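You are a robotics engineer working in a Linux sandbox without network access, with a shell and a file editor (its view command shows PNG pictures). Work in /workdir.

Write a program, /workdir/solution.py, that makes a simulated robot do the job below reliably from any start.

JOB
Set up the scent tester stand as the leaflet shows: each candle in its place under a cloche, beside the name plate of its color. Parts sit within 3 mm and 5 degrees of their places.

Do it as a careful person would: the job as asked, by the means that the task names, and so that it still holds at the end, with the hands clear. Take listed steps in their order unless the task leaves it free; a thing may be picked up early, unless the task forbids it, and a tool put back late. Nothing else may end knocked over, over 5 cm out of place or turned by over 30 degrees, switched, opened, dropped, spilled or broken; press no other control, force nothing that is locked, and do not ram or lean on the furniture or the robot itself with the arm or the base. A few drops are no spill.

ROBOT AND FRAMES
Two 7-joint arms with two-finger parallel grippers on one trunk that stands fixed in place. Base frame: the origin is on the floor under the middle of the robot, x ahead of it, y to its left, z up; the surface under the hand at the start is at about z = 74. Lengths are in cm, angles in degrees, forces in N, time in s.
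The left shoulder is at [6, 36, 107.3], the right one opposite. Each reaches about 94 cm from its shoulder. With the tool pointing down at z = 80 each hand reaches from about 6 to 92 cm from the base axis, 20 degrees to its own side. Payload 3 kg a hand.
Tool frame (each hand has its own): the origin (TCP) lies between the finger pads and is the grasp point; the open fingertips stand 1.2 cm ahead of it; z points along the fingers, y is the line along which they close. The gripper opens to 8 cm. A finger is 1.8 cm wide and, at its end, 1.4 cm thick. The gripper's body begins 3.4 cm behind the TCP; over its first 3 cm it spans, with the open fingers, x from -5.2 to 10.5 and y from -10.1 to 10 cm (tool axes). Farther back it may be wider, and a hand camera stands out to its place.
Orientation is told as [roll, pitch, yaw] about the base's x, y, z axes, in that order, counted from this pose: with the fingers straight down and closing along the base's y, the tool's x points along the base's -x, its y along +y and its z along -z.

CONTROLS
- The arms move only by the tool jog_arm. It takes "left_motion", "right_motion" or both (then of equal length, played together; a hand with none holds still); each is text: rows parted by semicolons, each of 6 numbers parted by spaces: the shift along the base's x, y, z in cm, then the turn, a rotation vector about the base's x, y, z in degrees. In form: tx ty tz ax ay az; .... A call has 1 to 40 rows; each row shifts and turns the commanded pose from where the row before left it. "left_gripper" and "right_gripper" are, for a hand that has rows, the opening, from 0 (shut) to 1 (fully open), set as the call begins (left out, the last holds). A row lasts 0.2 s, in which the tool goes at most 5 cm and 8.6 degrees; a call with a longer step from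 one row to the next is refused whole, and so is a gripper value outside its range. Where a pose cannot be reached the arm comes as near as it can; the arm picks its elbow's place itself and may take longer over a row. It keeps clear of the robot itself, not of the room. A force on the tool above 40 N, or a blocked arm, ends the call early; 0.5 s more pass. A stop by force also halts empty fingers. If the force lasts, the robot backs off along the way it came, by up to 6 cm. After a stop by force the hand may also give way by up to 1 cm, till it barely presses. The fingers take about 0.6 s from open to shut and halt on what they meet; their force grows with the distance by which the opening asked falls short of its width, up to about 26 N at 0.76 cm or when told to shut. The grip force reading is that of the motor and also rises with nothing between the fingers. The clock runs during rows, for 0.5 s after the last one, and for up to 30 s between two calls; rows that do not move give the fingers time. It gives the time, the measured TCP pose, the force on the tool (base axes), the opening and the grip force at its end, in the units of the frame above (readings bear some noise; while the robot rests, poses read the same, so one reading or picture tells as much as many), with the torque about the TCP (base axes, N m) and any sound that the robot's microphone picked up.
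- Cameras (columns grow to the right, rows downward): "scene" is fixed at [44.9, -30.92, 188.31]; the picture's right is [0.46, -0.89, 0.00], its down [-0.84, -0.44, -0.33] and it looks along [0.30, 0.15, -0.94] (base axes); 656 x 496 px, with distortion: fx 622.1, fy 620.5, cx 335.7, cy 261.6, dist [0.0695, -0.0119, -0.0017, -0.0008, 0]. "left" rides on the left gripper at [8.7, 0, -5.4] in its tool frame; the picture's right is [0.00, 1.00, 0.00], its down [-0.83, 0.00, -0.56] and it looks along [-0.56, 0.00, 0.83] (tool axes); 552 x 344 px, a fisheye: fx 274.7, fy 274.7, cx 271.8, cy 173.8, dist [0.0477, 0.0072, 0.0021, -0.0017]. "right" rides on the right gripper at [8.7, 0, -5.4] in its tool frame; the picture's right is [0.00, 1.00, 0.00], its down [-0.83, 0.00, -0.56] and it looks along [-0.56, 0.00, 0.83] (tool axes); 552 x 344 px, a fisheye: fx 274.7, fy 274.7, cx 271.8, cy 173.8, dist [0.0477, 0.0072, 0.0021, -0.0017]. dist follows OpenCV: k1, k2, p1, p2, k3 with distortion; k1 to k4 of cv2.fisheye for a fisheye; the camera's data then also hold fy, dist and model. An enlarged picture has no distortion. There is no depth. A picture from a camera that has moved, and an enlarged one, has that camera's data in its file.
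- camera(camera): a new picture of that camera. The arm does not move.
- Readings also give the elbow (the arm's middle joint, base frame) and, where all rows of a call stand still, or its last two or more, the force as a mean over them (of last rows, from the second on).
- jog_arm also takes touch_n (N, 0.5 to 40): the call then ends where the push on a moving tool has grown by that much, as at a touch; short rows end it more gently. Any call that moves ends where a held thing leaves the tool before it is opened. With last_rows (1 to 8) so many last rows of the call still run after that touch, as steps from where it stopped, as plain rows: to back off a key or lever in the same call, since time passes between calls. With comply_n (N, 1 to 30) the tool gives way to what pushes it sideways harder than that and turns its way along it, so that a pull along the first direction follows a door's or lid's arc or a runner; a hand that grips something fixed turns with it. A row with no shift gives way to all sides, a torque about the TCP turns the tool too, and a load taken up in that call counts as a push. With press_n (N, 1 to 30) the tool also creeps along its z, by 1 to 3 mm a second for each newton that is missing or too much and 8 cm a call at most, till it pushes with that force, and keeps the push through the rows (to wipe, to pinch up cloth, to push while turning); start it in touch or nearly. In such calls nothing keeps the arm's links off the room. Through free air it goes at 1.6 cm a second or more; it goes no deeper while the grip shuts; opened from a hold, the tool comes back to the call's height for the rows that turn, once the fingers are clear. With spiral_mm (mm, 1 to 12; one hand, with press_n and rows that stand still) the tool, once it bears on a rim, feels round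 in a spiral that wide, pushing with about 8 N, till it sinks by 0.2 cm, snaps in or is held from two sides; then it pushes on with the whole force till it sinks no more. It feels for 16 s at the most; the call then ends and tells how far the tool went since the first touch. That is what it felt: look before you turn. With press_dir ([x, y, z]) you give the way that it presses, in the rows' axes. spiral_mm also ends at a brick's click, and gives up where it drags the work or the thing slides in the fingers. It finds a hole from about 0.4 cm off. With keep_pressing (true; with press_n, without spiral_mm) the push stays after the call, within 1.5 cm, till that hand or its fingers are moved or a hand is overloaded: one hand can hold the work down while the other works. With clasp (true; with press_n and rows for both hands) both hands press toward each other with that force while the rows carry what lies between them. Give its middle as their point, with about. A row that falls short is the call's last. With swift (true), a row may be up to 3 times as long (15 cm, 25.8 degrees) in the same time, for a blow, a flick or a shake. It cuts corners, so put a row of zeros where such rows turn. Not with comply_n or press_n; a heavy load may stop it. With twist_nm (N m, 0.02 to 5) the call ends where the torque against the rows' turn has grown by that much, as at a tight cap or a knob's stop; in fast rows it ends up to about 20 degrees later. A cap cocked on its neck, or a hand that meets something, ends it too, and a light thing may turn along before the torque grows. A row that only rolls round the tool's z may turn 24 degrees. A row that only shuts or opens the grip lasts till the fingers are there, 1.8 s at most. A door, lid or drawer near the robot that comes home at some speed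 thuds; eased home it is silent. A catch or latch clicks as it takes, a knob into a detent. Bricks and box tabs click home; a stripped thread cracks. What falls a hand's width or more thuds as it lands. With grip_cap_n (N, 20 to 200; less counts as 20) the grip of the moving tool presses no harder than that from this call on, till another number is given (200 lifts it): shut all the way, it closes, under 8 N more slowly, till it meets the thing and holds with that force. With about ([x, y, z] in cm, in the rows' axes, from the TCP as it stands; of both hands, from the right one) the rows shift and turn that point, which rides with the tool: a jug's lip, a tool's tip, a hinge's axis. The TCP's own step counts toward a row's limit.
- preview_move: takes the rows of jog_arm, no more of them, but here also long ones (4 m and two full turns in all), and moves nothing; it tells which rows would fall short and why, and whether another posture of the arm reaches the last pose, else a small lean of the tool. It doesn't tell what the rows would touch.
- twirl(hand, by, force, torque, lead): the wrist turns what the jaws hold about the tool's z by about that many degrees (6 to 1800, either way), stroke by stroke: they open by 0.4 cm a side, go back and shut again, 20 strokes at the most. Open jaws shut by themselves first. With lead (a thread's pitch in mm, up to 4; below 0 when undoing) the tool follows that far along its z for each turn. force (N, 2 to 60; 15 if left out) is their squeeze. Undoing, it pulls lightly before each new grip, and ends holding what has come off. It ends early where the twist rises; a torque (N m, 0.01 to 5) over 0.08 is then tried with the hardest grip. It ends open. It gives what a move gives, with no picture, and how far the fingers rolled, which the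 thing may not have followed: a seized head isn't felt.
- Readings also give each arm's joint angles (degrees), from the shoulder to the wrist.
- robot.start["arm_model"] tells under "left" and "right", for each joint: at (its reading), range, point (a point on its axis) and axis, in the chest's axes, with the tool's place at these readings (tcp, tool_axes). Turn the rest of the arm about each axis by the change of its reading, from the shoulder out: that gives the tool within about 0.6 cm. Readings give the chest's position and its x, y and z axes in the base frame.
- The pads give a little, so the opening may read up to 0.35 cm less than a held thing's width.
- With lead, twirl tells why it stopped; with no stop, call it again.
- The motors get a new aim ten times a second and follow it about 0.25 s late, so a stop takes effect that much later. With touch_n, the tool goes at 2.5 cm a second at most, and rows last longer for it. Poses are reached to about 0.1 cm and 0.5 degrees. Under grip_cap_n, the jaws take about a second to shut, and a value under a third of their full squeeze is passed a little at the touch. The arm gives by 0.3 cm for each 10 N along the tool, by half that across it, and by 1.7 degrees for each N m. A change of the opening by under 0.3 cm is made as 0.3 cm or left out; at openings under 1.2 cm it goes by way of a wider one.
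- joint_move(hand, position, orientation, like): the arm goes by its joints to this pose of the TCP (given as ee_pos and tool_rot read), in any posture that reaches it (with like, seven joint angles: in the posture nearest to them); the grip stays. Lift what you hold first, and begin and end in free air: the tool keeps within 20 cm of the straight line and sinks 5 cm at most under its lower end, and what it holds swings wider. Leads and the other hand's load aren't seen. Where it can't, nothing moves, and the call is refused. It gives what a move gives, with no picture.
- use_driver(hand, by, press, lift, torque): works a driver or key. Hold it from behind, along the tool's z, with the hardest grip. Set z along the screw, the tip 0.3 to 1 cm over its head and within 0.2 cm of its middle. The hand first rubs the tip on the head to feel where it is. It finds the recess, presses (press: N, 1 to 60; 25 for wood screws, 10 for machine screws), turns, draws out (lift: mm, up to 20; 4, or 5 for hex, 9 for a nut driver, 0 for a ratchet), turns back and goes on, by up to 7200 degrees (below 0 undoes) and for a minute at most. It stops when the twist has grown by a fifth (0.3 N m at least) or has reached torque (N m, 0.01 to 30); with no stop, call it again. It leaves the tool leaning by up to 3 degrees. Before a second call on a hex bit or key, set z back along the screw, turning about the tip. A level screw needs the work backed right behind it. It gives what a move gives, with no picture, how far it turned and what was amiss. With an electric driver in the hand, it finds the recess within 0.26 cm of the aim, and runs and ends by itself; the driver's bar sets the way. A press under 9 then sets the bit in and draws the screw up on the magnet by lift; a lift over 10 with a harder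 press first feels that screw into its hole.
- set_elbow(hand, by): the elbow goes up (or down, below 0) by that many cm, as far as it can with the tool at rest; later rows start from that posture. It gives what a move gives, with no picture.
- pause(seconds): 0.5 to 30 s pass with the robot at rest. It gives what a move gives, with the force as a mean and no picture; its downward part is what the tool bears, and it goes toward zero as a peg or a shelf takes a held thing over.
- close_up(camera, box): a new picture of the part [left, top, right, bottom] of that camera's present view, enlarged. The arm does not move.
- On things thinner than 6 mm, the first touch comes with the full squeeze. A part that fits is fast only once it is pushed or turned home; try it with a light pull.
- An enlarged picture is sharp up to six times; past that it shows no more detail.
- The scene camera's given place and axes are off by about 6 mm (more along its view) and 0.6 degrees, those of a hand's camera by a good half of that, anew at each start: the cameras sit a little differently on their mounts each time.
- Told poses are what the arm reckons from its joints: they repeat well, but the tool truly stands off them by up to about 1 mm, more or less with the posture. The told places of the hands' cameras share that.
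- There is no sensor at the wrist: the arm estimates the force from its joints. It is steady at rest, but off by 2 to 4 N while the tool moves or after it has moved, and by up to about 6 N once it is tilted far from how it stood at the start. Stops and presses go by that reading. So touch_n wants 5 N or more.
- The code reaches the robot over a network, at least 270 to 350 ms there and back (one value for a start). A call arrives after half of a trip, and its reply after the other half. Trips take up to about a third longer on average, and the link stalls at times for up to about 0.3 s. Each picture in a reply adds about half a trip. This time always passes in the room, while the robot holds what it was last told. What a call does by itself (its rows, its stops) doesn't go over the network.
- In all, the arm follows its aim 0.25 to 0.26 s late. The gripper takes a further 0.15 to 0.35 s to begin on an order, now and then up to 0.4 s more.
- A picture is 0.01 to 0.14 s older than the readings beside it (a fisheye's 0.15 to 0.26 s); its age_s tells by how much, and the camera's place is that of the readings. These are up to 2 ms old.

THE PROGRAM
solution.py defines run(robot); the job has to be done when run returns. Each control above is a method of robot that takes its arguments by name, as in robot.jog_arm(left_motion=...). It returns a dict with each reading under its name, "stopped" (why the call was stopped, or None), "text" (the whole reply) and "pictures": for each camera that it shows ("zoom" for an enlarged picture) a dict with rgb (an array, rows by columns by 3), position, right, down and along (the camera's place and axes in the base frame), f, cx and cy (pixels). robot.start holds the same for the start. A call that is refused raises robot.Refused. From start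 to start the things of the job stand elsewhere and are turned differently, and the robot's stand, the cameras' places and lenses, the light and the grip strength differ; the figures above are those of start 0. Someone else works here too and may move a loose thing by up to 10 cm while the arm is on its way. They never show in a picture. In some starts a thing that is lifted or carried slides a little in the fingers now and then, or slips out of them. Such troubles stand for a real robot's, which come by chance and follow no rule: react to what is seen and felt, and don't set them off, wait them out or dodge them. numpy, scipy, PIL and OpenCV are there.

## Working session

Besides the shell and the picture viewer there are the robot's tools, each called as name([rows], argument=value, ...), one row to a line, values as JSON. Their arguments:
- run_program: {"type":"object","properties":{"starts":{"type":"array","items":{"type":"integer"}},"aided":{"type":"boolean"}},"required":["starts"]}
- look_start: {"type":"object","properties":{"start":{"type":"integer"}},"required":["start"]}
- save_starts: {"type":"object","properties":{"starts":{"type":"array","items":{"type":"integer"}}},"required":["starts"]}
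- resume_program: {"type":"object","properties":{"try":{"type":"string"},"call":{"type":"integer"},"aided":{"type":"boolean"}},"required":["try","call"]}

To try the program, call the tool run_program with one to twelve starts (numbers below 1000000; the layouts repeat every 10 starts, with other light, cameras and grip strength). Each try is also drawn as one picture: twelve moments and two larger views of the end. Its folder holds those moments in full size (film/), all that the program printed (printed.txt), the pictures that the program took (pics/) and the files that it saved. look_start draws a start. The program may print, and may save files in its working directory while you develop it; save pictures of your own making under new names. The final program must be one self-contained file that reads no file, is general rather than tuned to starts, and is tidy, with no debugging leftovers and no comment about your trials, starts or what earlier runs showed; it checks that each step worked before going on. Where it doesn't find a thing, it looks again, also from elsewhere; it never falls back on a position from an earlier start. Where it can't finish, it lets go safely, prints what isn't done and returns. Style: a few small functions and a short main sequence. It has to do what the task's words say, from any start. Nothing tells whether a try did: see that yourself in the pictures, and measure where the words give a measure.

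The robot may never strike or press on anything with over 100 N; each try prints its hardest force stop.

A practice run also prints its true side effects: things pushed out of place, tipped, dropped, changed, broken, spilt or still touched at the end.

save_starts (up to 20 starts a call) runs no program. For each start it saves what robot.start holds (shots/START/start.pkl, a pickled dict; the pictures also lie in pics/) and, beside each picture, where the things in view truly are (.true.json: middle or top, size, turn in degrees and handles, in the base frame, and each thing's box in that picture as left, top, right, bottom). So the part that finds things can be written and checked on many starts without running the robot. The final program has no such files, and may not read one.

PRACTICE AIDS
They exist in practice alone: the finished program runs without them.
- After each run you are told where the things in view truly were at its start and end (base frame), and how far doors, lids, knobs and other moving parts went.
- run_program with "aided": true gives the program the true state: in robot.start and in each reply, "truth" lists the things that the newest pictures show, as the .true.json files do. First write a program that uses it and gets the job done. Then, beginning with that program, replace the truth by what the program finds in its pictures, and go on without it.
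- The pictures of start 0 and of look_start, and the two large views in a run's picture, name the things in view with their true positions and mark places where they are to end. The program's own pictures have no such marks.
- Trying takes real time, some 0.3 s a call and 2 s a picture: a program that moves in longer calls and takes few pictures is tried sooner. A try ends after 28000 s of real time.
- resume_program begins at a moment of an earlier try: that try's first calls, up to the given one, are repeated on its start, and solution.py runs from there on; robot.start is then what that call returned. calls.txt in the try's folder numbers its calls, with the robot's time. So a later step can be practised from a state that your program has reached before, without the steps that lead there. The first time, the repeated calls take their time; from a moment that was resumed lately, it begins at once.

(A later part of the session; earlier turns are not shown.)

```bash
cd /workdir && cat stat.py; ls runs | tail -15; python stat.py 033 | cut -c1-130 | head -90
```

```text
"""stat.py RUNGLOB: large in-hand moves, stops and retries"""
import sys,glob,re,numpy as np
for d in sorted(glob.glob('/workdir/runs/'+sys.argv[1]+'*')):
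    print('##',d.split('/')[-1]); step=''; n=0; miss=0
    for l in open(d+'/log.txt'):
        l=re.sub(' +',' ',l).replace('[ ','[').replace(' ]',']').strip()
        if l.startswith('==='): step=' '.join(l.split()[2:6]); n=0
        m=re.search(r'measure (.*) at \[(.*?)\] moved \[(.*?)\] sh (.*?) gap',l)
        if m:
            v=np.array(m[3].split(),float); n+=1
            if np.linalg.norm(v[:3])>.5 or np.linalg.norm(v[3:])>6 or float(m[4].split()[0])<.42: print('  ',step,f'm{n}',l.split()[0],'z',m[2].split()[2],'moved',v,'sh',m[4])
            if n==7: print('  ',step,'many measures')
        elif ("MISS" in l and (miss:=globals().get("miss",0)+1)>3): pass
        elif "Trying" in l or 'Not fin' in l or 'left the tool' in l or 'FOUND' in l or 'MISS' in l or ('STOP' in l and 'changed by as much' not in l): print('  ',step,l[:150])
029_start100
030_start100
031_start100
032_start201
032_start204
032_start207
032_start208
033_start210
033_start211
033_start212
033_start213
033_start215
033_start216
033_start217
033_start219
## 033_start210
   2 put_aside header call m1 #54 z 84.77 moved [ 0.67 -0.3  -1.85 -7.14  0.46 -2.6 ] sh 0.77
## 033_start211
   2 put_aside header call m1 #67 z 84.56 moved [ 0.97 -0.63 -2.25 -9.49  0.7  -4.29] sh 0.73
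   8 install green plate many measures
   11 install yellow plate #285 STOP stopped in row 30 (left hand): the held thing left the tool; the commanded pose is now the [7
   11 install yellow plate Trying again: the left hand was held up on its way.
   11 install yellow plate #322 FOUND yellow plate [69.87 -6.67 94.96 -0.06 -0.34 -90.13] [0.38, 0.26, 0.23, 0.35, 0.18] dT=[1.77 
   11 install yellow plate Trying again: the yellow plate is not where it was.
   11 install yellow plate #361 FOUND yellow plate [69.49 -7.02 94.98 -0.04 -0.41 -90.7] [0.36, 0.24, 0.25, 0.3, 0.36, 0.17]
   11 install yellow plate Trying again: the yellow plate is not where it was.
   11 install yellow plate #400 FOUND yellow plate [69.43 -7.24 95.01 -0.14 -0.27 -89.42] [0.41, 0.26, 0.24, 0.39, 0.18]
   11 install yellow plate Trying again: the yellow plate is not where it was.
   11 install yellow plate #439 FOUND yellow plate [69.45 -7.34 95.02 -0.16 -0.2 -89.43] [0.45, 0.23, 0.21, 0.39, 0.17]
   11 install yellow plate Trying again: the yellow plate is not where it was.
   11 install yellow plate #478 FOUND yellow plate [69.46 -7.45 95.02 -0.34 -0.02 -89.31] [0.4, 0.26, 0.19, 0.39, 0.14]
   11 install yellow plate Trying again: the yellow plate is not where it was.
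   11 install yellow plate #517 FOUND yellow plate [69.46 -7.4 95. -0.36 0.05 -89.66] [0.44, 0.36, 0.2, 0.4, 0.17]
   11 install yellow plate Trying again: the yellow plate is not where it was.
   11 install yellow plate Not finished: the yellow plate could not be moved. In place: base, side, side, tier, tier, header, gree
## 033_start212
   2 put_aside header call m1 #67 z 82.8 moved [  1.83  -1.25  -4.15 -16.28   1.31  -7.6 ] sh 0.76
   8 install green plate many measures
   8 install green plate m8 #225 z 81.06 moved [ 0.48  0.08  0.06  0.49 -7.07  0.11] sh 0.72 0.62 0.77
   9 install purple plate m1 #244 z 79.99 moved [-0.01 -0.01 -0.58 -0.06  0.11  0.04] sh 0.73
   10 install pink plate many measures
   14 install pink candle #364 MISS right [-1.6 3.72 -10.57 -0.29 0.05 -24.07] to [56.46 7.81 88.23 0.04 -24.98 -60.15] q [163.5, 
   14 install pink candle #365 MISS right [-1.64 3.68 -10.48 -0.23 -0.01 -23.63] to [56.46 7.81 88.23 0.04 -24.98 -60.15] q [163.7
   14 install pink candle Trying again: the right hand was held up on its way.
   14 install pink candle #374 FOUND pink candle [56.54 7.94 74.61 4.73 0.31 -90.65] [0.69] dT=[-0.06 0.13 0.6] dyaw=0.0 tilt=0
   14 install pink candle m2 #386 z 86.48 moved [ 0.44  0.02 -0.52 -3.43  0.37 -0.68] sh 0.78 0.63 0.76
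   16 install cloche call many measures
   20 install cup call m4 #543 z 74.72 moved [-0.59  0.21  0.01  0.45  0.22  0.05] sh 0.72 0.76 0.68
   20 install cup call m5 #546 z 76.17 moved [ 0.57 -0.19 -0.01 -0.25  0.08 -0.03] sh 0.75 0.72 0.66
   20 install cup call many measures
   20 install cup call Trying again: the cup does not go home.
   20 install cup call #569 STOP stopped in row 8 (right hand): the arm was blocked (forearm on something outside); the com [86.18
   20 install cup call #570 STOP stopped in row 13 (right hand): the arm was blocked (forearm on something outside); the co [86.86
   20 install cup call #580 FOUND base [66.7 -9.33 73.99 0.01 0.09 -90.34] [0.64] dT=[0. 0.07 -0.01] dyaw=-0.3 tilt=0
   20 install cup call #588 FOUND cup [97.11 -37.52 73.96 0.05 -0.01 -89.99] [0.05, 0.06, 0.53, 0.25]
   20 install cup call Not finished: there is no way to move the cup. In place: base, side, side, tier, tier, header, green plate,
## 033_start213
   2 put_aside header call m1 #54 z 84.33 moved [ 0.94 -0.48 -2.42 -9.31  0.58 -3.69] sh 0.79
   2 put_aside header call m2 #57 z 78.78 moved [ 0.02 -0.42 -1.02 -4.53  0.02  0.01] sh 0.74
   7 install header call m1 #164 z 80.19 moved [-0.03  0.02 -1.36  0.15  0.   -0.05] sh 0.68
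   8 install green plate many measures
   14 install pink candle #336 STOP stopped in row 10 (right hand): the held thing left the tool; the commanded pose is now th [60
   14 install pink candle Trying again: the pink candle is not in the fingers.
   14 install pink candle #345 FOUND pink candle [60.33 2.53 74.28 1.48 0.58 -89.94] [0.47, 0.65, 0.65] dT=[0.1 0.01 0.28] dyaw=0.
   16 install cloche call #398 STOP stopped in row 7 (right hand): the held thing left the tool; the commanded pose is now the [66
   16 install cloche call Trying again: the cloche is not in the fingers.
   16 install cloche call #407 FOUND cloche [64.83 -32.19 73.88 -0.01 0.01 -89.25] [0.22, 0.25, 0.39, 0.57, 0.23, 0.26, 0.15, 0.34
   17 install cloche call Trying again: the cloche does not sit right.
   17 install cloche call #462 FOUND cloche [64.17 -7.12 79.57 -0.78 -1. -90.47] [0.66, 0.06]
   17 install cloche call many measures
   19 install cloche call #514 STOP stopped in row 9 (right hand): the held thing left the tool; the commanded pose is now the [61
   19 install cloche call Trying again: the cloche is not in the fingers.
   19 install cloche call Not finished: the cloche is not to be seen. In place: base, side, side, tier, tier, header, green plate,
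## 033_start215
   2 put_aside header call m1 #54 z 86.14 moved [ 0.38 -0.24 -0.59 -2.13  0.2  -1.07] sh 0.72
   3 install side call many measures
   7 install header call Not finished: there is no way to move the header. In place: base, side, side, tier, tier.
## 033_start216
   2 put_aside header call #78 STOP stopped in row 1 (right hand): the force on the tool passed its limit at 40 N (the reading [90
   2 put_aside header call Trying again: the header is not in the fingers.
   2 put_aside header call #89 FOUND header [91.02 -9.06 74.44 0.16 -0.09 -90.04] [0.21, 0.86] dT=[0.11 0.04 -0.16] dyaw=-0.0 tilt
   2 put_aside header call m1 #97 z 85.53 moved [ 0.6  -0.21 -1.35 -5.44  0.44 -2.52] sh 0.77
   2 put_aside header call m2 #100 z 79.14 moved [ 0.05 -0.21 -0.6  -3.4   0.02  0.02] sh 0.78
   11 install yellow plate m1 #303 z 80.03 moved [ 0.14  0.03 -0.5   0.24 -0.6   0.02] sh 0.60
   11 install yellow plate m2 #307 z 87.61 moved [-0.2   0.05  0.67  0.09 -0.41 -0.06] sh 0.81 0.44 0.74
   14 install pink candle Trying again: the fingers missed the pink candle.
   14 install pink candle #382 FOUND pink candle [61.95 22.53 73.88 -0.01 -0. -90.05] [0.09, 0.09, 0.6] dT=[0.05 0.03 -0.12] dyaw=
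   19 install cloche call #507 MISS right [-0.65 3.09 -6.92 0.13 -0.07 -0.25] to [70.71 -0.85 95.76 -0.47 0.13 0.15] q [163.7, -71
   19 install cloche call #508 MISS right [-0.58 2.73 -5.98 0.13 -0.07 0.05] to [70.71 -0.85 95.76 -0.47 0.13 0.15] q [163.9, -71.
   19 install cloche call Trying again: the right hand was held up on its way.
   19 install cloche call #509 MISS right [-0.11 0.24 3.22 0. -0. 0.1] to [71.29 -3.58 105.74 -0.6 0.2 0.1] q [164.0, -70.3, -92.8
   19 install cloche call #524 FOUND cloche [78.55 -36.54 73.28 -0.62 -0.3 -87.79] [0.51, 0.51]
   19 install cloche call Trying again: the right hand was held up on its way.
   19 install cloche call #549 FOUND cloche [78.53 -36.34 73.23 0.82 0.02 -89.11] [0.51, 0.51]
   19 install cloche call Trying again: the right hand was held up on its way.
   19 install cloche call #562 STOP stopped in row 13 (right hand): the force on the tool passed its limit at 57 N (the readin [75
   19 install cloche call #574 FOUND cloche [71.67 -22.13 84.57 -0.02 0.02 -89.34] [0.45, 0.28, 0.33, 0.34, 0.33, 0.47, 0.66, 0.36
   19 install cloche call Trying again: the stand is not where it was.
   19 install cloche call many measures
   19 install cloche call #605 FOUND base [70.31 -12.84 73.87 0.04 0.03 -105.5] [0.29, 0.64, 0.45] dT=[-0.09 0.06 -0.13] dyaw=0.5 
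   19 install cloche call #614 FOUND cloche [71.66 -22.15 84.49 -0.36 -0.12 -89.22] [0.64, 0.64] dT=[-0.02 0.06 0.04] dyaw=0.0 til
   19 install cloche call Trying again: the right hand was held up on its way.
   19 install cloche call #640 FOUND cloche [71.86 -22.1 84.52 -0.16 -0.3 -88.66] [0.65, 0.65] dT=[-0.03 0.02 0.07] dyaw=0.0 tilt=
   19 install cloche call Trying again: the right hand was held up on its way.
   19 install cloche call m11 #652 z 89.08 moved [ 0.11 -0.25 -0.43 -0.58 -0.88  0.01] sh 0.76
```

```bash
cd /workdir && cat mock.py mk.sh fv.py
```

```text
"""kinematic mock: python mock.py LAYOUT"""
import sys,glob,pickle,time,os
n=int(sys.argv[1]); os.makedirs(f'/tmp/mock{n}',exist_ok=True); os.chdir(f'/tmp/mock{n}')
for f in sorted(glob.glob('/workdir/src/*.py')): exec(compile(open(f).read(),f,'exec'),globals())
start=pickle.load(open(f'/workdir/shots/{n}/start.pkl','rb'))
ck=pickle.load(open(f'/workdir/runs/013_start10{n}/dev.pkl','rb'))['ck'][0]
class Fake:
    Refused=ValueError
    def __init__(s):
        s.start=start; s.r={k:v for k,v in start.items()}; s.T={h:pose(start[h+'_ee_pos'],rot('xyz',start[h+'_tool_rot'])@DOWN) for h in HANDS}; s.b=None
    def jog_arm(s,**a):
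        h='left' if 'left_motion' in a else 'right'; b=s.b; worst=(9,None); wa=9
        if h+'_gripper' in a: s.r[h+'_finger_gap']=max(a[h+'_gripper']*8,getattr(s,'width',0) if a[h+'_gripper']==0 else 0)
        others=[p for p in b.around() if p is not getattr(s,'held',None)]; S=Solids(others); own=[p for p in others for _ in p.shape.solids]
        ob=b.balls(OTHER[h])[::3]
        for row in a[h+'_motion'].split(';'):
            d=np.array(row.split(),float); assert norm(d[:3])<=5 and norm(d[3:])<=8.6,d
            s.T[h]=moved(s.T[h],d); s.r['t']+=.2
            if norm(d)>.3:
                B=arm_balls(h,s.T[h],s.r[h+'_finger_gap']); r=S.room(B); wa=min(wa,apart(B[::3],ob))
                if r.min()<worst[0]: worst=(r.min(),own[r.argmin()].name,s.T[h][:3,3].round(1))
                if not reaches(h,s.T[h],-.1): print('  !unreach',h,bearing(s.T[h]))
        if worst[0]<0: print('  !near',h,worst)
        if wa<1: print('  !arms',h,round(wa,1),s.T[h][:3,3])
        s.r[h+'_ee_pos']=s.T[h][:3,3]; s.r[h+'_tool_rot']=Rotation.from_matrix(s.T[h][:3,:3]@DOWN).as_euler('xyz',degrees=True); s.r['stopped']=None
        return dict(s.r)
F=Fake()
def survey(b):
    b.parts=[Part(k,T,c) for k,c,T in ck['parts']]; b.stand=[b.parts[0]]; b.table=ck['table']; F.b=b
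    for p in b.parts: p.T=flat(*p.T[:2,3],b.table+FOOT.get(p.kind,0),yaw_of(p.T))
    b.kit('header')[0].T[0,3]=90.9
Bench.survey=survey
Bench.look=lambda *a,**k:None
Bench.review=lambda *a,**k:None
Bench.refit=lambda *a,**k:1
Bench.measure=lambda b,part,hand,supports=(),*a,**k:dict.fromkeys([part,*supports],1)
_pick=pick
def pick(b,part,plan,*a):
    F.held=part; F.width=plan.hold.width; return _pick(b,part,plan,*a)
_near=near
exec(open('/workdir/devlog.py').read()); _STOP=99; _RESUME=None; _D.verbose=False
Bench.refit=lambda *a,**k:1
Bench.measure=lambda b,part,hand,supports=(),*a,**k:dict.fromkeys([part,*supports],1)
near=lambda p,g,*a:True if not (a==(0.2,0.35) or a==(1,)) else _near(p,g,*a)
run(F)
def why(part,T,hands=HANDS,holds=None,pitches=(0,10,-10,18,-18,25,-25,30,35),without=()):
    b=F.b; others=b.around(part,*without)+[Part(part.kind,T)]; S=Solids(others); own=[p for p in others for _ in p.shape.solids]
    for hand,hold,pitch in product(hands,holds or HOLDS[part.kind],pitches):
        height = hold.tips + 1.2 * np.cos(np.radians(pitch)) + 0.9 * abs(np.sin(np.radians(pitch)))
        grip, gap = aimed((hold.x, hold.y, height), hold.yaw, pitch), max(hold.width + 0.8, 2); res=[]
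        for turn in turns(part):
            P0=T@turn@grip
            if not reaches(hand,P0,.1): continue
            w=[]
            for i,P in enumerate([above(P0,d) for d in (0,1.5,4,8,12)]):
                B=arm_balls(hand,drawn_in(hand,P),gap); D=S.distances(B[:,:3])-B[:,3]; k,j=np.unravel_index(D.argmin(),D.shape)
                w.append((round(float(D.min()),2),own[k].name,i,apply(inv(P),B[j,:3]).round(1).tolist(),round(float(bearing(P0)[5]))))
            res.append(min(w))
        if res: _print(hand,hold.yaw,hold.tips,pitch,max(res))
if len(sys.argv)>2: b=F.b; base=b.stand[0]; exec(sys.argv[2])
export OMP_NUM_THREADS=1 OPENBLAS_NUM_THREADS=1
printf '%s\n' "$@" | xargs -P2 -I{} sh -c 'timeout 280 python /workdir/mock.py {} > /tmp/mock{}.out 2>&1'
for n in "$@"; do echo "--- $n: $(grep -v checkpoints /tmp/mock$n.out | tail -3) $(grep -o 'cpu=.*' /tmp/mock$n.out)"; done
"""fv.py RUN fitindex... : draws fits (after); library: loadfit(run,i)"""
from dv import *
def rundir(r): return sorted(glob.glob(f'/workdir/runs/{r}*'))[0]
_C={}
def dev(r):
    if r not in _C: _C[r]=pickle.load(open(rundir(r)+'/dev.pkl','rb'))
    return _C[r]
def unl(p): return Part(p[0],p[2].copy(),p[1],Shape(p[3]) if p[3] is not None else None)
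def picfile(r,call):
    calls=[int(l.split()[0]) for l in open(rundir(r)+'/calls.txt') if l.split()[0].isdigit() and l.split()[-1] in ('camera','close_up')]
    fs=sorted(glob.glob(rundir(r)+'/pics/*.png'),key=lambda f:int(f.split('/')[-1].split('_')[0]))
    return fs[calls.index(call)-len(calls)]
def loadfit(r,i,after=True):
    f=dev(r)['fits'][i]; V=[]
    for k,(h,lens,T,scr) in enumerate(f['views']):
        fn=picfile(r,lens['call'])
        v=View(h,dict(lens,rgb=cv2.imread(fn)[:,:,::-1].copy()),screens=[unl(p) for p in scr]); v.T=(f['vafter'][k] if after else T).copy(); V.append(v)
    P=[unl(p) for p in f['parts']]
    if after:
        for p,T in zip(P,f['after']): p.T=T.copy()
    fr=[([P[j] if t=='p' else V[j] for t,j in x[0]],*x[1:]) for x in f['freedoms']]
    return fr,P,V,[unl(p) for p in f['others']],f['reach']
def crop(v,P,O,size=520,margin=25,gain=1.4):
    px=v.project(P[0].points()); H,W=v.image.shape[:2]
    lo=np.clip(px.min(0)-margin,0,[W-40,H-40]).astype(int); hi=np.clip(px.max(0)+margin,lo+40,[W,H]).astype(int)
    k=max(1,int(size*1.0/max(hi-lo)+.5)); im=draw(v,P,O,k,gain,[*lo,*hi]); s=size/max(im.shape[:2])
    im=cv2.resize(im,None,fx=s,fy=s,interpolation=cv2.INTER_AREA); out=np.zeros((size,size,3),np.uint8); out[:im.shape[0],:im.shape[1]]=im[:size,:size]; return out
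if __name__=='__main__':
    ims=[]
    for i in sys.argv[2:]:
        fr,P,V,O,_=loadfit(sys.argv[1],int(i))
        ims+=[crop(v,P,O) for v in V]
    vt.sheet(ims,min(len(ims),3 if len(ims)!=4 else 2),'/workdir/tmp/a.png')
```

```bash
cd /workdir && for d in runs/031* runs/032* runs/033*; do grep -B4 "left the tool" $d/log.txt | sed 's/  */ /g' | cut -c1-210 | sed "s|^|${d: -3} |" ; done; grep -h -i "sound" runs/03[23]*/log.txt | cut -c1-160 | head -20
```

```text
100  #197 f6 refit green plate at [ 84.29 5.44 74.47 -0.07 -0.1 -90.18] moved [0.01 0.16 0.61] sh 0.61 dT=[-0.21 -0.05 -0.13] dyaw=-0.2 tilt=0
100  err True [ 0.01 0.16 -0. 0.01 0.01 0.61]
100  #199 jog l [84.33, 5.47, 78.3] F [1.0, 0.8, -1.9] gap 5.16 0.1
100  #200 jog l [84.33, 5.47, 78.32] F [1.2, 0.7, -2.1] gap 4.35 18.9
100  #201 STOP stopped in row 9 (left hand): the held thing left the tool; the commanded pose is now the [84.36, 5.45, 83.43] [1.3, 0.7, -2.5]
201  err True [ 0.13 0.07 -0.01 0.01 -0. -0.25]
201  #447 f161 refit cup at [59.07 16. 73.95 0.01 -0.01 45.14] moved [ 0.07 -0.06 0.14] sh 0.51
201  #449 jog r [64.24, -1.41, 85.69] F [0.8, -0.9, 1.9] gap 2.32 0.0
201  #450 jog r [64.25, -1.43, 85.7] F [0.5, -0.8, 1.8] gap 1.45 21.6
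201  #451 STOP stopped in row 11 (right hand): the held thing left the tool; the commanded pose is now th [64.27, -1.47, 91.73] [0.1, -0.8, -0.2]
201 --
201  err True [-0.01 0.01 -0.01 -0. -0. 0.1 ]
201  #495 f176 refit cup at [58.97 15.96 73.95 0.01 -0.01 45.1 ] moved [-0.03 -0.09 0.1 ] sh 0.53
201  #497 jog r [64.04, -1.61, 85.72] F [0.7, 0.3, 1.5] gap 2.35 0.1
201  #498 jog r [64.04, -1.61, 85.72] F [0.7, 0.2, 1.6] gap 1.45 20.8
201  #499 STOP stopped in row 5 (right hand): the held thing left the tool; the commanded pose is now the [63.99, -1.6, 87.87] [1.1, -0.6, 1.6]
207  #254 f103 measure pink plate at [ 84.69 7.03 80.63 0.12 -0.01 -90.16] moved [ 0.1 -0.02 0.1 -0.5 -0.02 -0.21] sh 0.77 gap 4.36
207  #258 f104 measure pink plate at [ 70.67 -21.82 86.92 -0.46 -0.95 -90.11] moved [-0.13 -0.03 0.05 -0.37 0.28 0.34] sh 0.79 0.40 0.73 gap 4.36
207  err False [-0.07 0. 1.99 -0.97 0.4 0.26]
207  #259 jog l [70.85, -21.82, 88.75] F [-0.1, -0.2, 1.8] gap 3.2 0.1
207  #259 STOP stopped in row 6 (left hand): the held thing left the tool; the commanded pose is now the [70.85, -21.82, 88.75] [-0.1, -0.2, 1.8]
211  #279 f116 refit purple candle at [ 74.86 17.18 73.89 0.04 0.02 -90.18] moved [-0.02 0. 0.04] sh 0.64 dT=[-0.04 0.08 -0.11] dyaw=0.0 tilt=0
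211  #281 jog l [79.32, 17.09, 79.27] F [0.7, -0.9, -0.6] gap 5.22 0.0
211  #282 jog l [79.32, 17.1, 79.29] F [0.7, -1.0, -0.5] gap 4.29 17.7
211  #284 f117 measure yellow plate at [ 79.34 17.16 80.56 0.14 0.07 -89.69] moved [-0. -0.01 0.1 -0.23 0.26 0.06] sh 0.72 gap 4.29 dT=[ 0.04 0.05 -0.04] dyaw=0.3 tilt=0
211  #285 STOP stopped in row 30 (left hand): the held thing left the tool; the commanded pose is now the [70.67, -7.11, 99.66] [-0.3, 0.9, -0.1]
213  err True [ 0.05 -0.08 -0.01 0.01 0. -0. ]
213  #332 f135 refit yellow candle at [ 71.6 2.47 73.88 -0.02 0.07 -90.6 ] moved [ 0.25 -0.14 -0.04] sh 0.67 dT=[ 0.4 -0.13 -0.12] dyaw=0.0 tilt=0
213  #334 jog r [60.58, 2.26, 76.2] F [0.7, 1.3, 1.2] gap 4.6 0.1
213  #335 jog r [60.59, 2.24, 76.2] F [-0.2, 2.1, 1.7] gap 3.68 19.1
213  #336 STOP stopped in row 10 (right hand): the held thing left the tool; the commanded pose is now th [60.56, 2.27, 81.44] [1.2, 1.5, 2.1]
213 --
213  #394 f153 refit cloche at [ 83.24 -35.6 73.92 -0.06 0.07 -90.96] moved [-0. 0.04 0.24] sh 0.50 dT=[ 0.14 -0.01 -0.03] dyaw=0.0 tilt=0
213  #394 f154 refit cloche at [ 73.42 -36.98 73.89 -0.03 0.01 -90.36] moved [-0.17 -0.04 0.19] sh 0.56 dT=[ 7.32 -2.68 -0.06] dyaw=0.0 tilt=0
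213  #396 jog r [66.38, -34.3, 80.16] F [0.0, 1.9, 1.0] gap 2.48 0.1
213  #397 jog r [66.37, -34.29, 80.14] F [0.9, 1.6, 1.9] gap 1.45 16.6
213  #398 STOP stopped in row 7 (right hand): the held thing left the tool; the commanded pose is now the [66.34, -34.25, 83.08] [0.1, 1.6, 1.6]
213 --
213  #510 f197 refit cloche at [ 61.55 -44.98 73.9 -0.01 0.06 -89.28] moved [-0.05 -0. 0.46] sh 0.49 dT=[ 0.05 0.01 -0.05] dyaw=0.0 tilt=0
213  err True [-0.05 -0. 0.01 0.05 0.01 0.46]
213  #512 jog r [61.56, -45.01, 80.12] F [0.4, 2.9, 1.8] gap 2.35 0.1
213  #513 jog r [61.56, -45.01, 80.11] F [0.4, 2.8, 1.7] gap 1.43 18.8
213  #514 STOP stopped in row 9 (right hand): the held thing left the tool; the commanded pose is now the [61.57, -44.95, 85.32] [0.9, 2.4, 2.1]
   #285 SOUND ['heard: thud']
   #515 SOUND ['heard: thud, thud']
```

```bash
cd /workdir && ls runs/033_start213; sed -n '396,399p;512,516p' runs/033_start213/calls.txt | cut -c1-200; ls runs/033_start213/film
```

```text
calls.txt
dev.pkl
film
film.png
log.txt
pics
printed.txt
solution.py
396 1049.7 s jog_arm
397 1051.2 s jog_arm
398 1053.1 s jog_arm
399 1057.7 s jog_arm
512 1375.0 s jog_arm
513 1376.8 s jog_arm
514 1379.2 s jog_arm
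515 1382.8 s jog_arm
516 1386.4 s jog_arm
00_0s.png
01_44s.png
02_118s.png
03_167s.png
04_241s.png
05_348s.png
06_488s.png
07_675s.png
08_930s.png
09_1095s.png
10_1285s.png
11_1478s.png
```

```bash
cd /workdir && cp -r src src_033 && sec(){ awk -v s="=== step $2 " 'index($0,s){p=1;print;next} /^=== step/{p=0} p' runs/$1/log.txt | sed 's/  */ /g;s/\[ /[/g;s/ \]/]/g' | grep -v refit | cut -c1-${3:-190}; }; sec 033_start211 8; sec 033_start213 17 | head -24
```

```text
=== step 8 install green plate call 192 t=562 cpu=114
plan green plate ->[64.1 -12.77 78.78] left cost 5.08 (90.0, 4.4, 0.0, 0.0, 1.1, 1.65, 0.0) tool0 [84.29 10.35 76.88 -0.02 -10.19 0.23] tool1 [64.06 -12.78 81.22 0.17 -10.99 0.14] 0.1s
 err True [0.29 0.19 0.01 0.02 0.02 -0.14]
 #197 jog l [84.6, 10.33, 77.06] F [0.2, -1.8, 0.9] gap 5.14 0.1
 #198 jog l [84.56, 10.56, 76.91] F [1.2, 0.3, 0.4] gap 4.4 19.8
 #200 f89 measure green plate at [84.55 10.52 80.6 -0.06 -0.09 -89.52] moved [-0.04 -0.03 0.17 -0.19 0.06 0.07] sh 0.72 gap 4.4 dT=[0.05 0.02 -0.] dyaw=0.5 tilt=0
 #205 f90 measure green plate at [64.06 -12.86 82.05 0.57 0.21 -89.99] moved [-0.04 0. -0.04 0.01 0.38 0.07] sh 0.74 0.65 0.72 gap 4.4 dT=[0.04 0.03 -0.05] dyaw=0.0 tilt=1
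 err False [-0.01 -0.1 1.9 0.15 0.22 -0.12]
 #206 jog l [64.11, -12.74, 82.53] F [2.0, 0.6, 1.1] gap 4.4 19.3
 #208 f91 measure green plate at [64.11 -12.77 80.23 0.54 0.13 -89.7] moved [0.03 -0.01 0. 0.12 0.52 0.33] sh 0.76 0.63 0.73 gap 4.4 dT=[0.09 0.02 0.03] dyaw=0.3 tilt=1
 err True [0.03 -0.02 0.06 0.09 0.1 0.17]
 #210 jog l [64.08, -12.67, 81.2] F [-0.1, 0.9, 0.9] gap 4.4 19.4
 #210 STOP stopped in row 12 (left hand): the force on the tool changed by as much as was asked; the [64.08, -12.67, 81.2] [-0.1, 0.9, 0.9]
 #212 f92 measure green plate at [63.83 -12.69 78.92 -4.24 0.43 -89.37] moved [-0.25 0.02 0.02 0.26 4.78 0.36] sh 0.70 0.65 0.72 gap 4.4 dT=[-0.03 0. 0.01] dyaw=0.6 tilt=1
 err False [-0.29 0.1 0.03 0.37 4.8 0.53]
 #215 f93 measure green plate at [64.09 -12.73 80.24 1.22 0.47 -89.53] moved [0.25 -0.01 0.01 0.19 -5.46 -0.18] sh 0.71 0.67 0.74 gap 4.4 dT=[0.05 -0.04 0.04] dyaw=0.5 tilt=1
 err True [0.02 0.02 0.06 0.44 -0.74 0.45]
 #217 jog l [64.1, -12.72, 81.21] F [-1.1, 0.0, 4.9] gap 4.4 19.4
 #219 f94 measure green plate at [63.84 -12.74 78.91 -4.93 0.24 -89.69] moved [-0.23 0.01 -0.02 0.03 5.35 0.12] sh 0.71 0.65 0.72 gap 4.4 dT=[0.01 0.05 0.] dyaw=1.3 tilt=1
 err False [-0.25 0.04 0.03 0.18 5.37 0.3]
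 #222 f95 measure green plate at [64.02 -12.74 79.87 0.15 -0.02 -90.11] moved [0.23 -0.01 -0.02 -0.05 -5.08 -0.38] sh 0.74 0.62 0.73 gap 4.4 dT=[0.11 -0.04 -0.03] dyaw=0.9 tilt=1
 err True [0.01 0.02 -0.29 -0.04 0.28 -0.3]
 #224 jog l [64.03, -12.72, 81.2] F [-0.9, 2.4, 5.0] gap 4.4 19.3
 #226 f96 measure green plate at [63.99 -12.74 78.94 0.05 0.24 -90.06] moved [-0.03 0.01 0.06 -0.03 0.6 -0.01] sh 0.65 0.66 0.74 gap 4.4 dT=[0.08 0.05 0.04] dyaw=0.9 tilt=1
 err True [-0.05 0.06 0.04 0.24 0.33 -0.26]
 #230 f97 measure green plate at [63.98 -12.79 78.88 -0.27 -0.17 -89.78] moved [-0.06 0.01 -0.01 -0.17 0.65 0.02] sh 0.74 0.70 0.77 gap 5.22 dT=[-0.01 0.01 -0.02] dyaw=1.2 tilt=0
 err True [0.02 -0.01 0. -0.28 0.66 0.03]
=== step 17 install cloche call 429 t=1141 cpu=158
plan cloche ->[64.1 -7.3 79.8] right cost 2.39 (0.0, 1.54, 0.0, 0.0, 5.05, 0.0, 0.0) tool0 [73.6 -36.94 80.15 0.03 0. 59.45] tool1 [64.09 -7.32 86.05 0.06 -0.19 29.38] 1.2s
 err True [-0.02 0.04 0.01 -0.01 0.04 0.18]
 #434 jog r [73.62, -36.9, 80.19] F [0.9, -0.6, -0.5] gap 2.35 0.0
 #435 jog r [73.61, -36.91, 80.17] F [1.2, 0.8, 0.7] gap 1.45 18.7
 #437 f177 measure cloche at [73.57 -37.07 80.13 -0.14 0.6 59.5] moved [-0.06 -0.1 0.19 -0.45 0.22 0.] sh 0.78 gap 1.45 dT=[-9.52 -1.43 6.18] dyaw=0.0 tilt=0
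 #441 f178 measure cloche at [64.13 -7.31 84.79 0.43 -0.56 29.2] moved [0.04 0.01 -0.03 0.41 -0.18 -0.01] sh 0.79 0.60 0.70 gap 1.45
 err False [0.15 -0.08 2.02 0.49 -0.19 -0.23]
 #442 jog r [63.99, -7.19, 88.89] F [0.4, 2.0, 0.6] gap 1.45 19.1
 #444 f179 measure cloche at [63.94 -7.23 82.66 0.74 -1.39 29.63] moved [-0.03 0. -0.11 0.99 -0.51 0.05] sh 0.76 0.57 0.77 gap 1.45
 err True [-0.07 -0.01 -0.07 1.09 -0.73 0.08]
 #446 jog r [64.2, -7.04, 85.91] F [-0.9, 0.6, 4.4] gap 1.45 19.3
 #448 f180 measure cloche at [64.15 -7.16 79.47 -0.39 -0.07 29.71] moved [0.09 0.02 -0.21 -0.75 -0.17 0.07] sh 0.83 0.66 0.68 gap 1.45
 err True [0.14 0.12 -0.27 -0.63 -0.11 0.17]
 #452 f181 measure cloche at [64.14 -7.16 79.74 0.13 0.29 -91.07] moved [0.13 0.12 0. -0.03 0.02 -0.61] sh 0.69 0.54 0.59 gap 2.35
 err False [0.2 0.13 0.05 -0. 0. -0.49]
Trying again: the cloche does not sit right.
 #462 FOUND cloche [64.17 -7.12 79.57 -0.78 -1. -90.47] [0.66, 0.06]
plan cloche ->[63.94 -7.29 79.7] right cost 2.20 (0.0, 1.54, 0.0, 0.0, 5.05, 0.0, 0.0) tool0 [64.26 -7.01 85.82 -0.48 1.17 29.52] tool1 [63.93 -7.32 85.95 0.19 -0.26 29.42] 2.4s
 err True [0.09 -0.03 0. -0.01 -0. 0.79]
 #466 jog r [64.38, -7.04, 85.82] F [1.8, 0.6, 2.1] gap 2.46 0.1
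 #467 jog r [64.38, -7.03, 85.82] F [1.9, 0.6, 2.2] gap 1.45 17.1
 #469 f185 measure cloche at [64.16 -7.2 85.64 -0.04 1.57 30.21] moved [-0.09 -0.06 0.03 0.27 0.25 0.] sh 0.73 gap 1.45
 #473 f186 measure cloche at [63.79 -7.41 84.72 0.07 -0.78 29.32] moved [-0.13 -0.08 0.06 0.01 -0.4 0.] sh 0.78 0.60 0.69 gap 1.43
```

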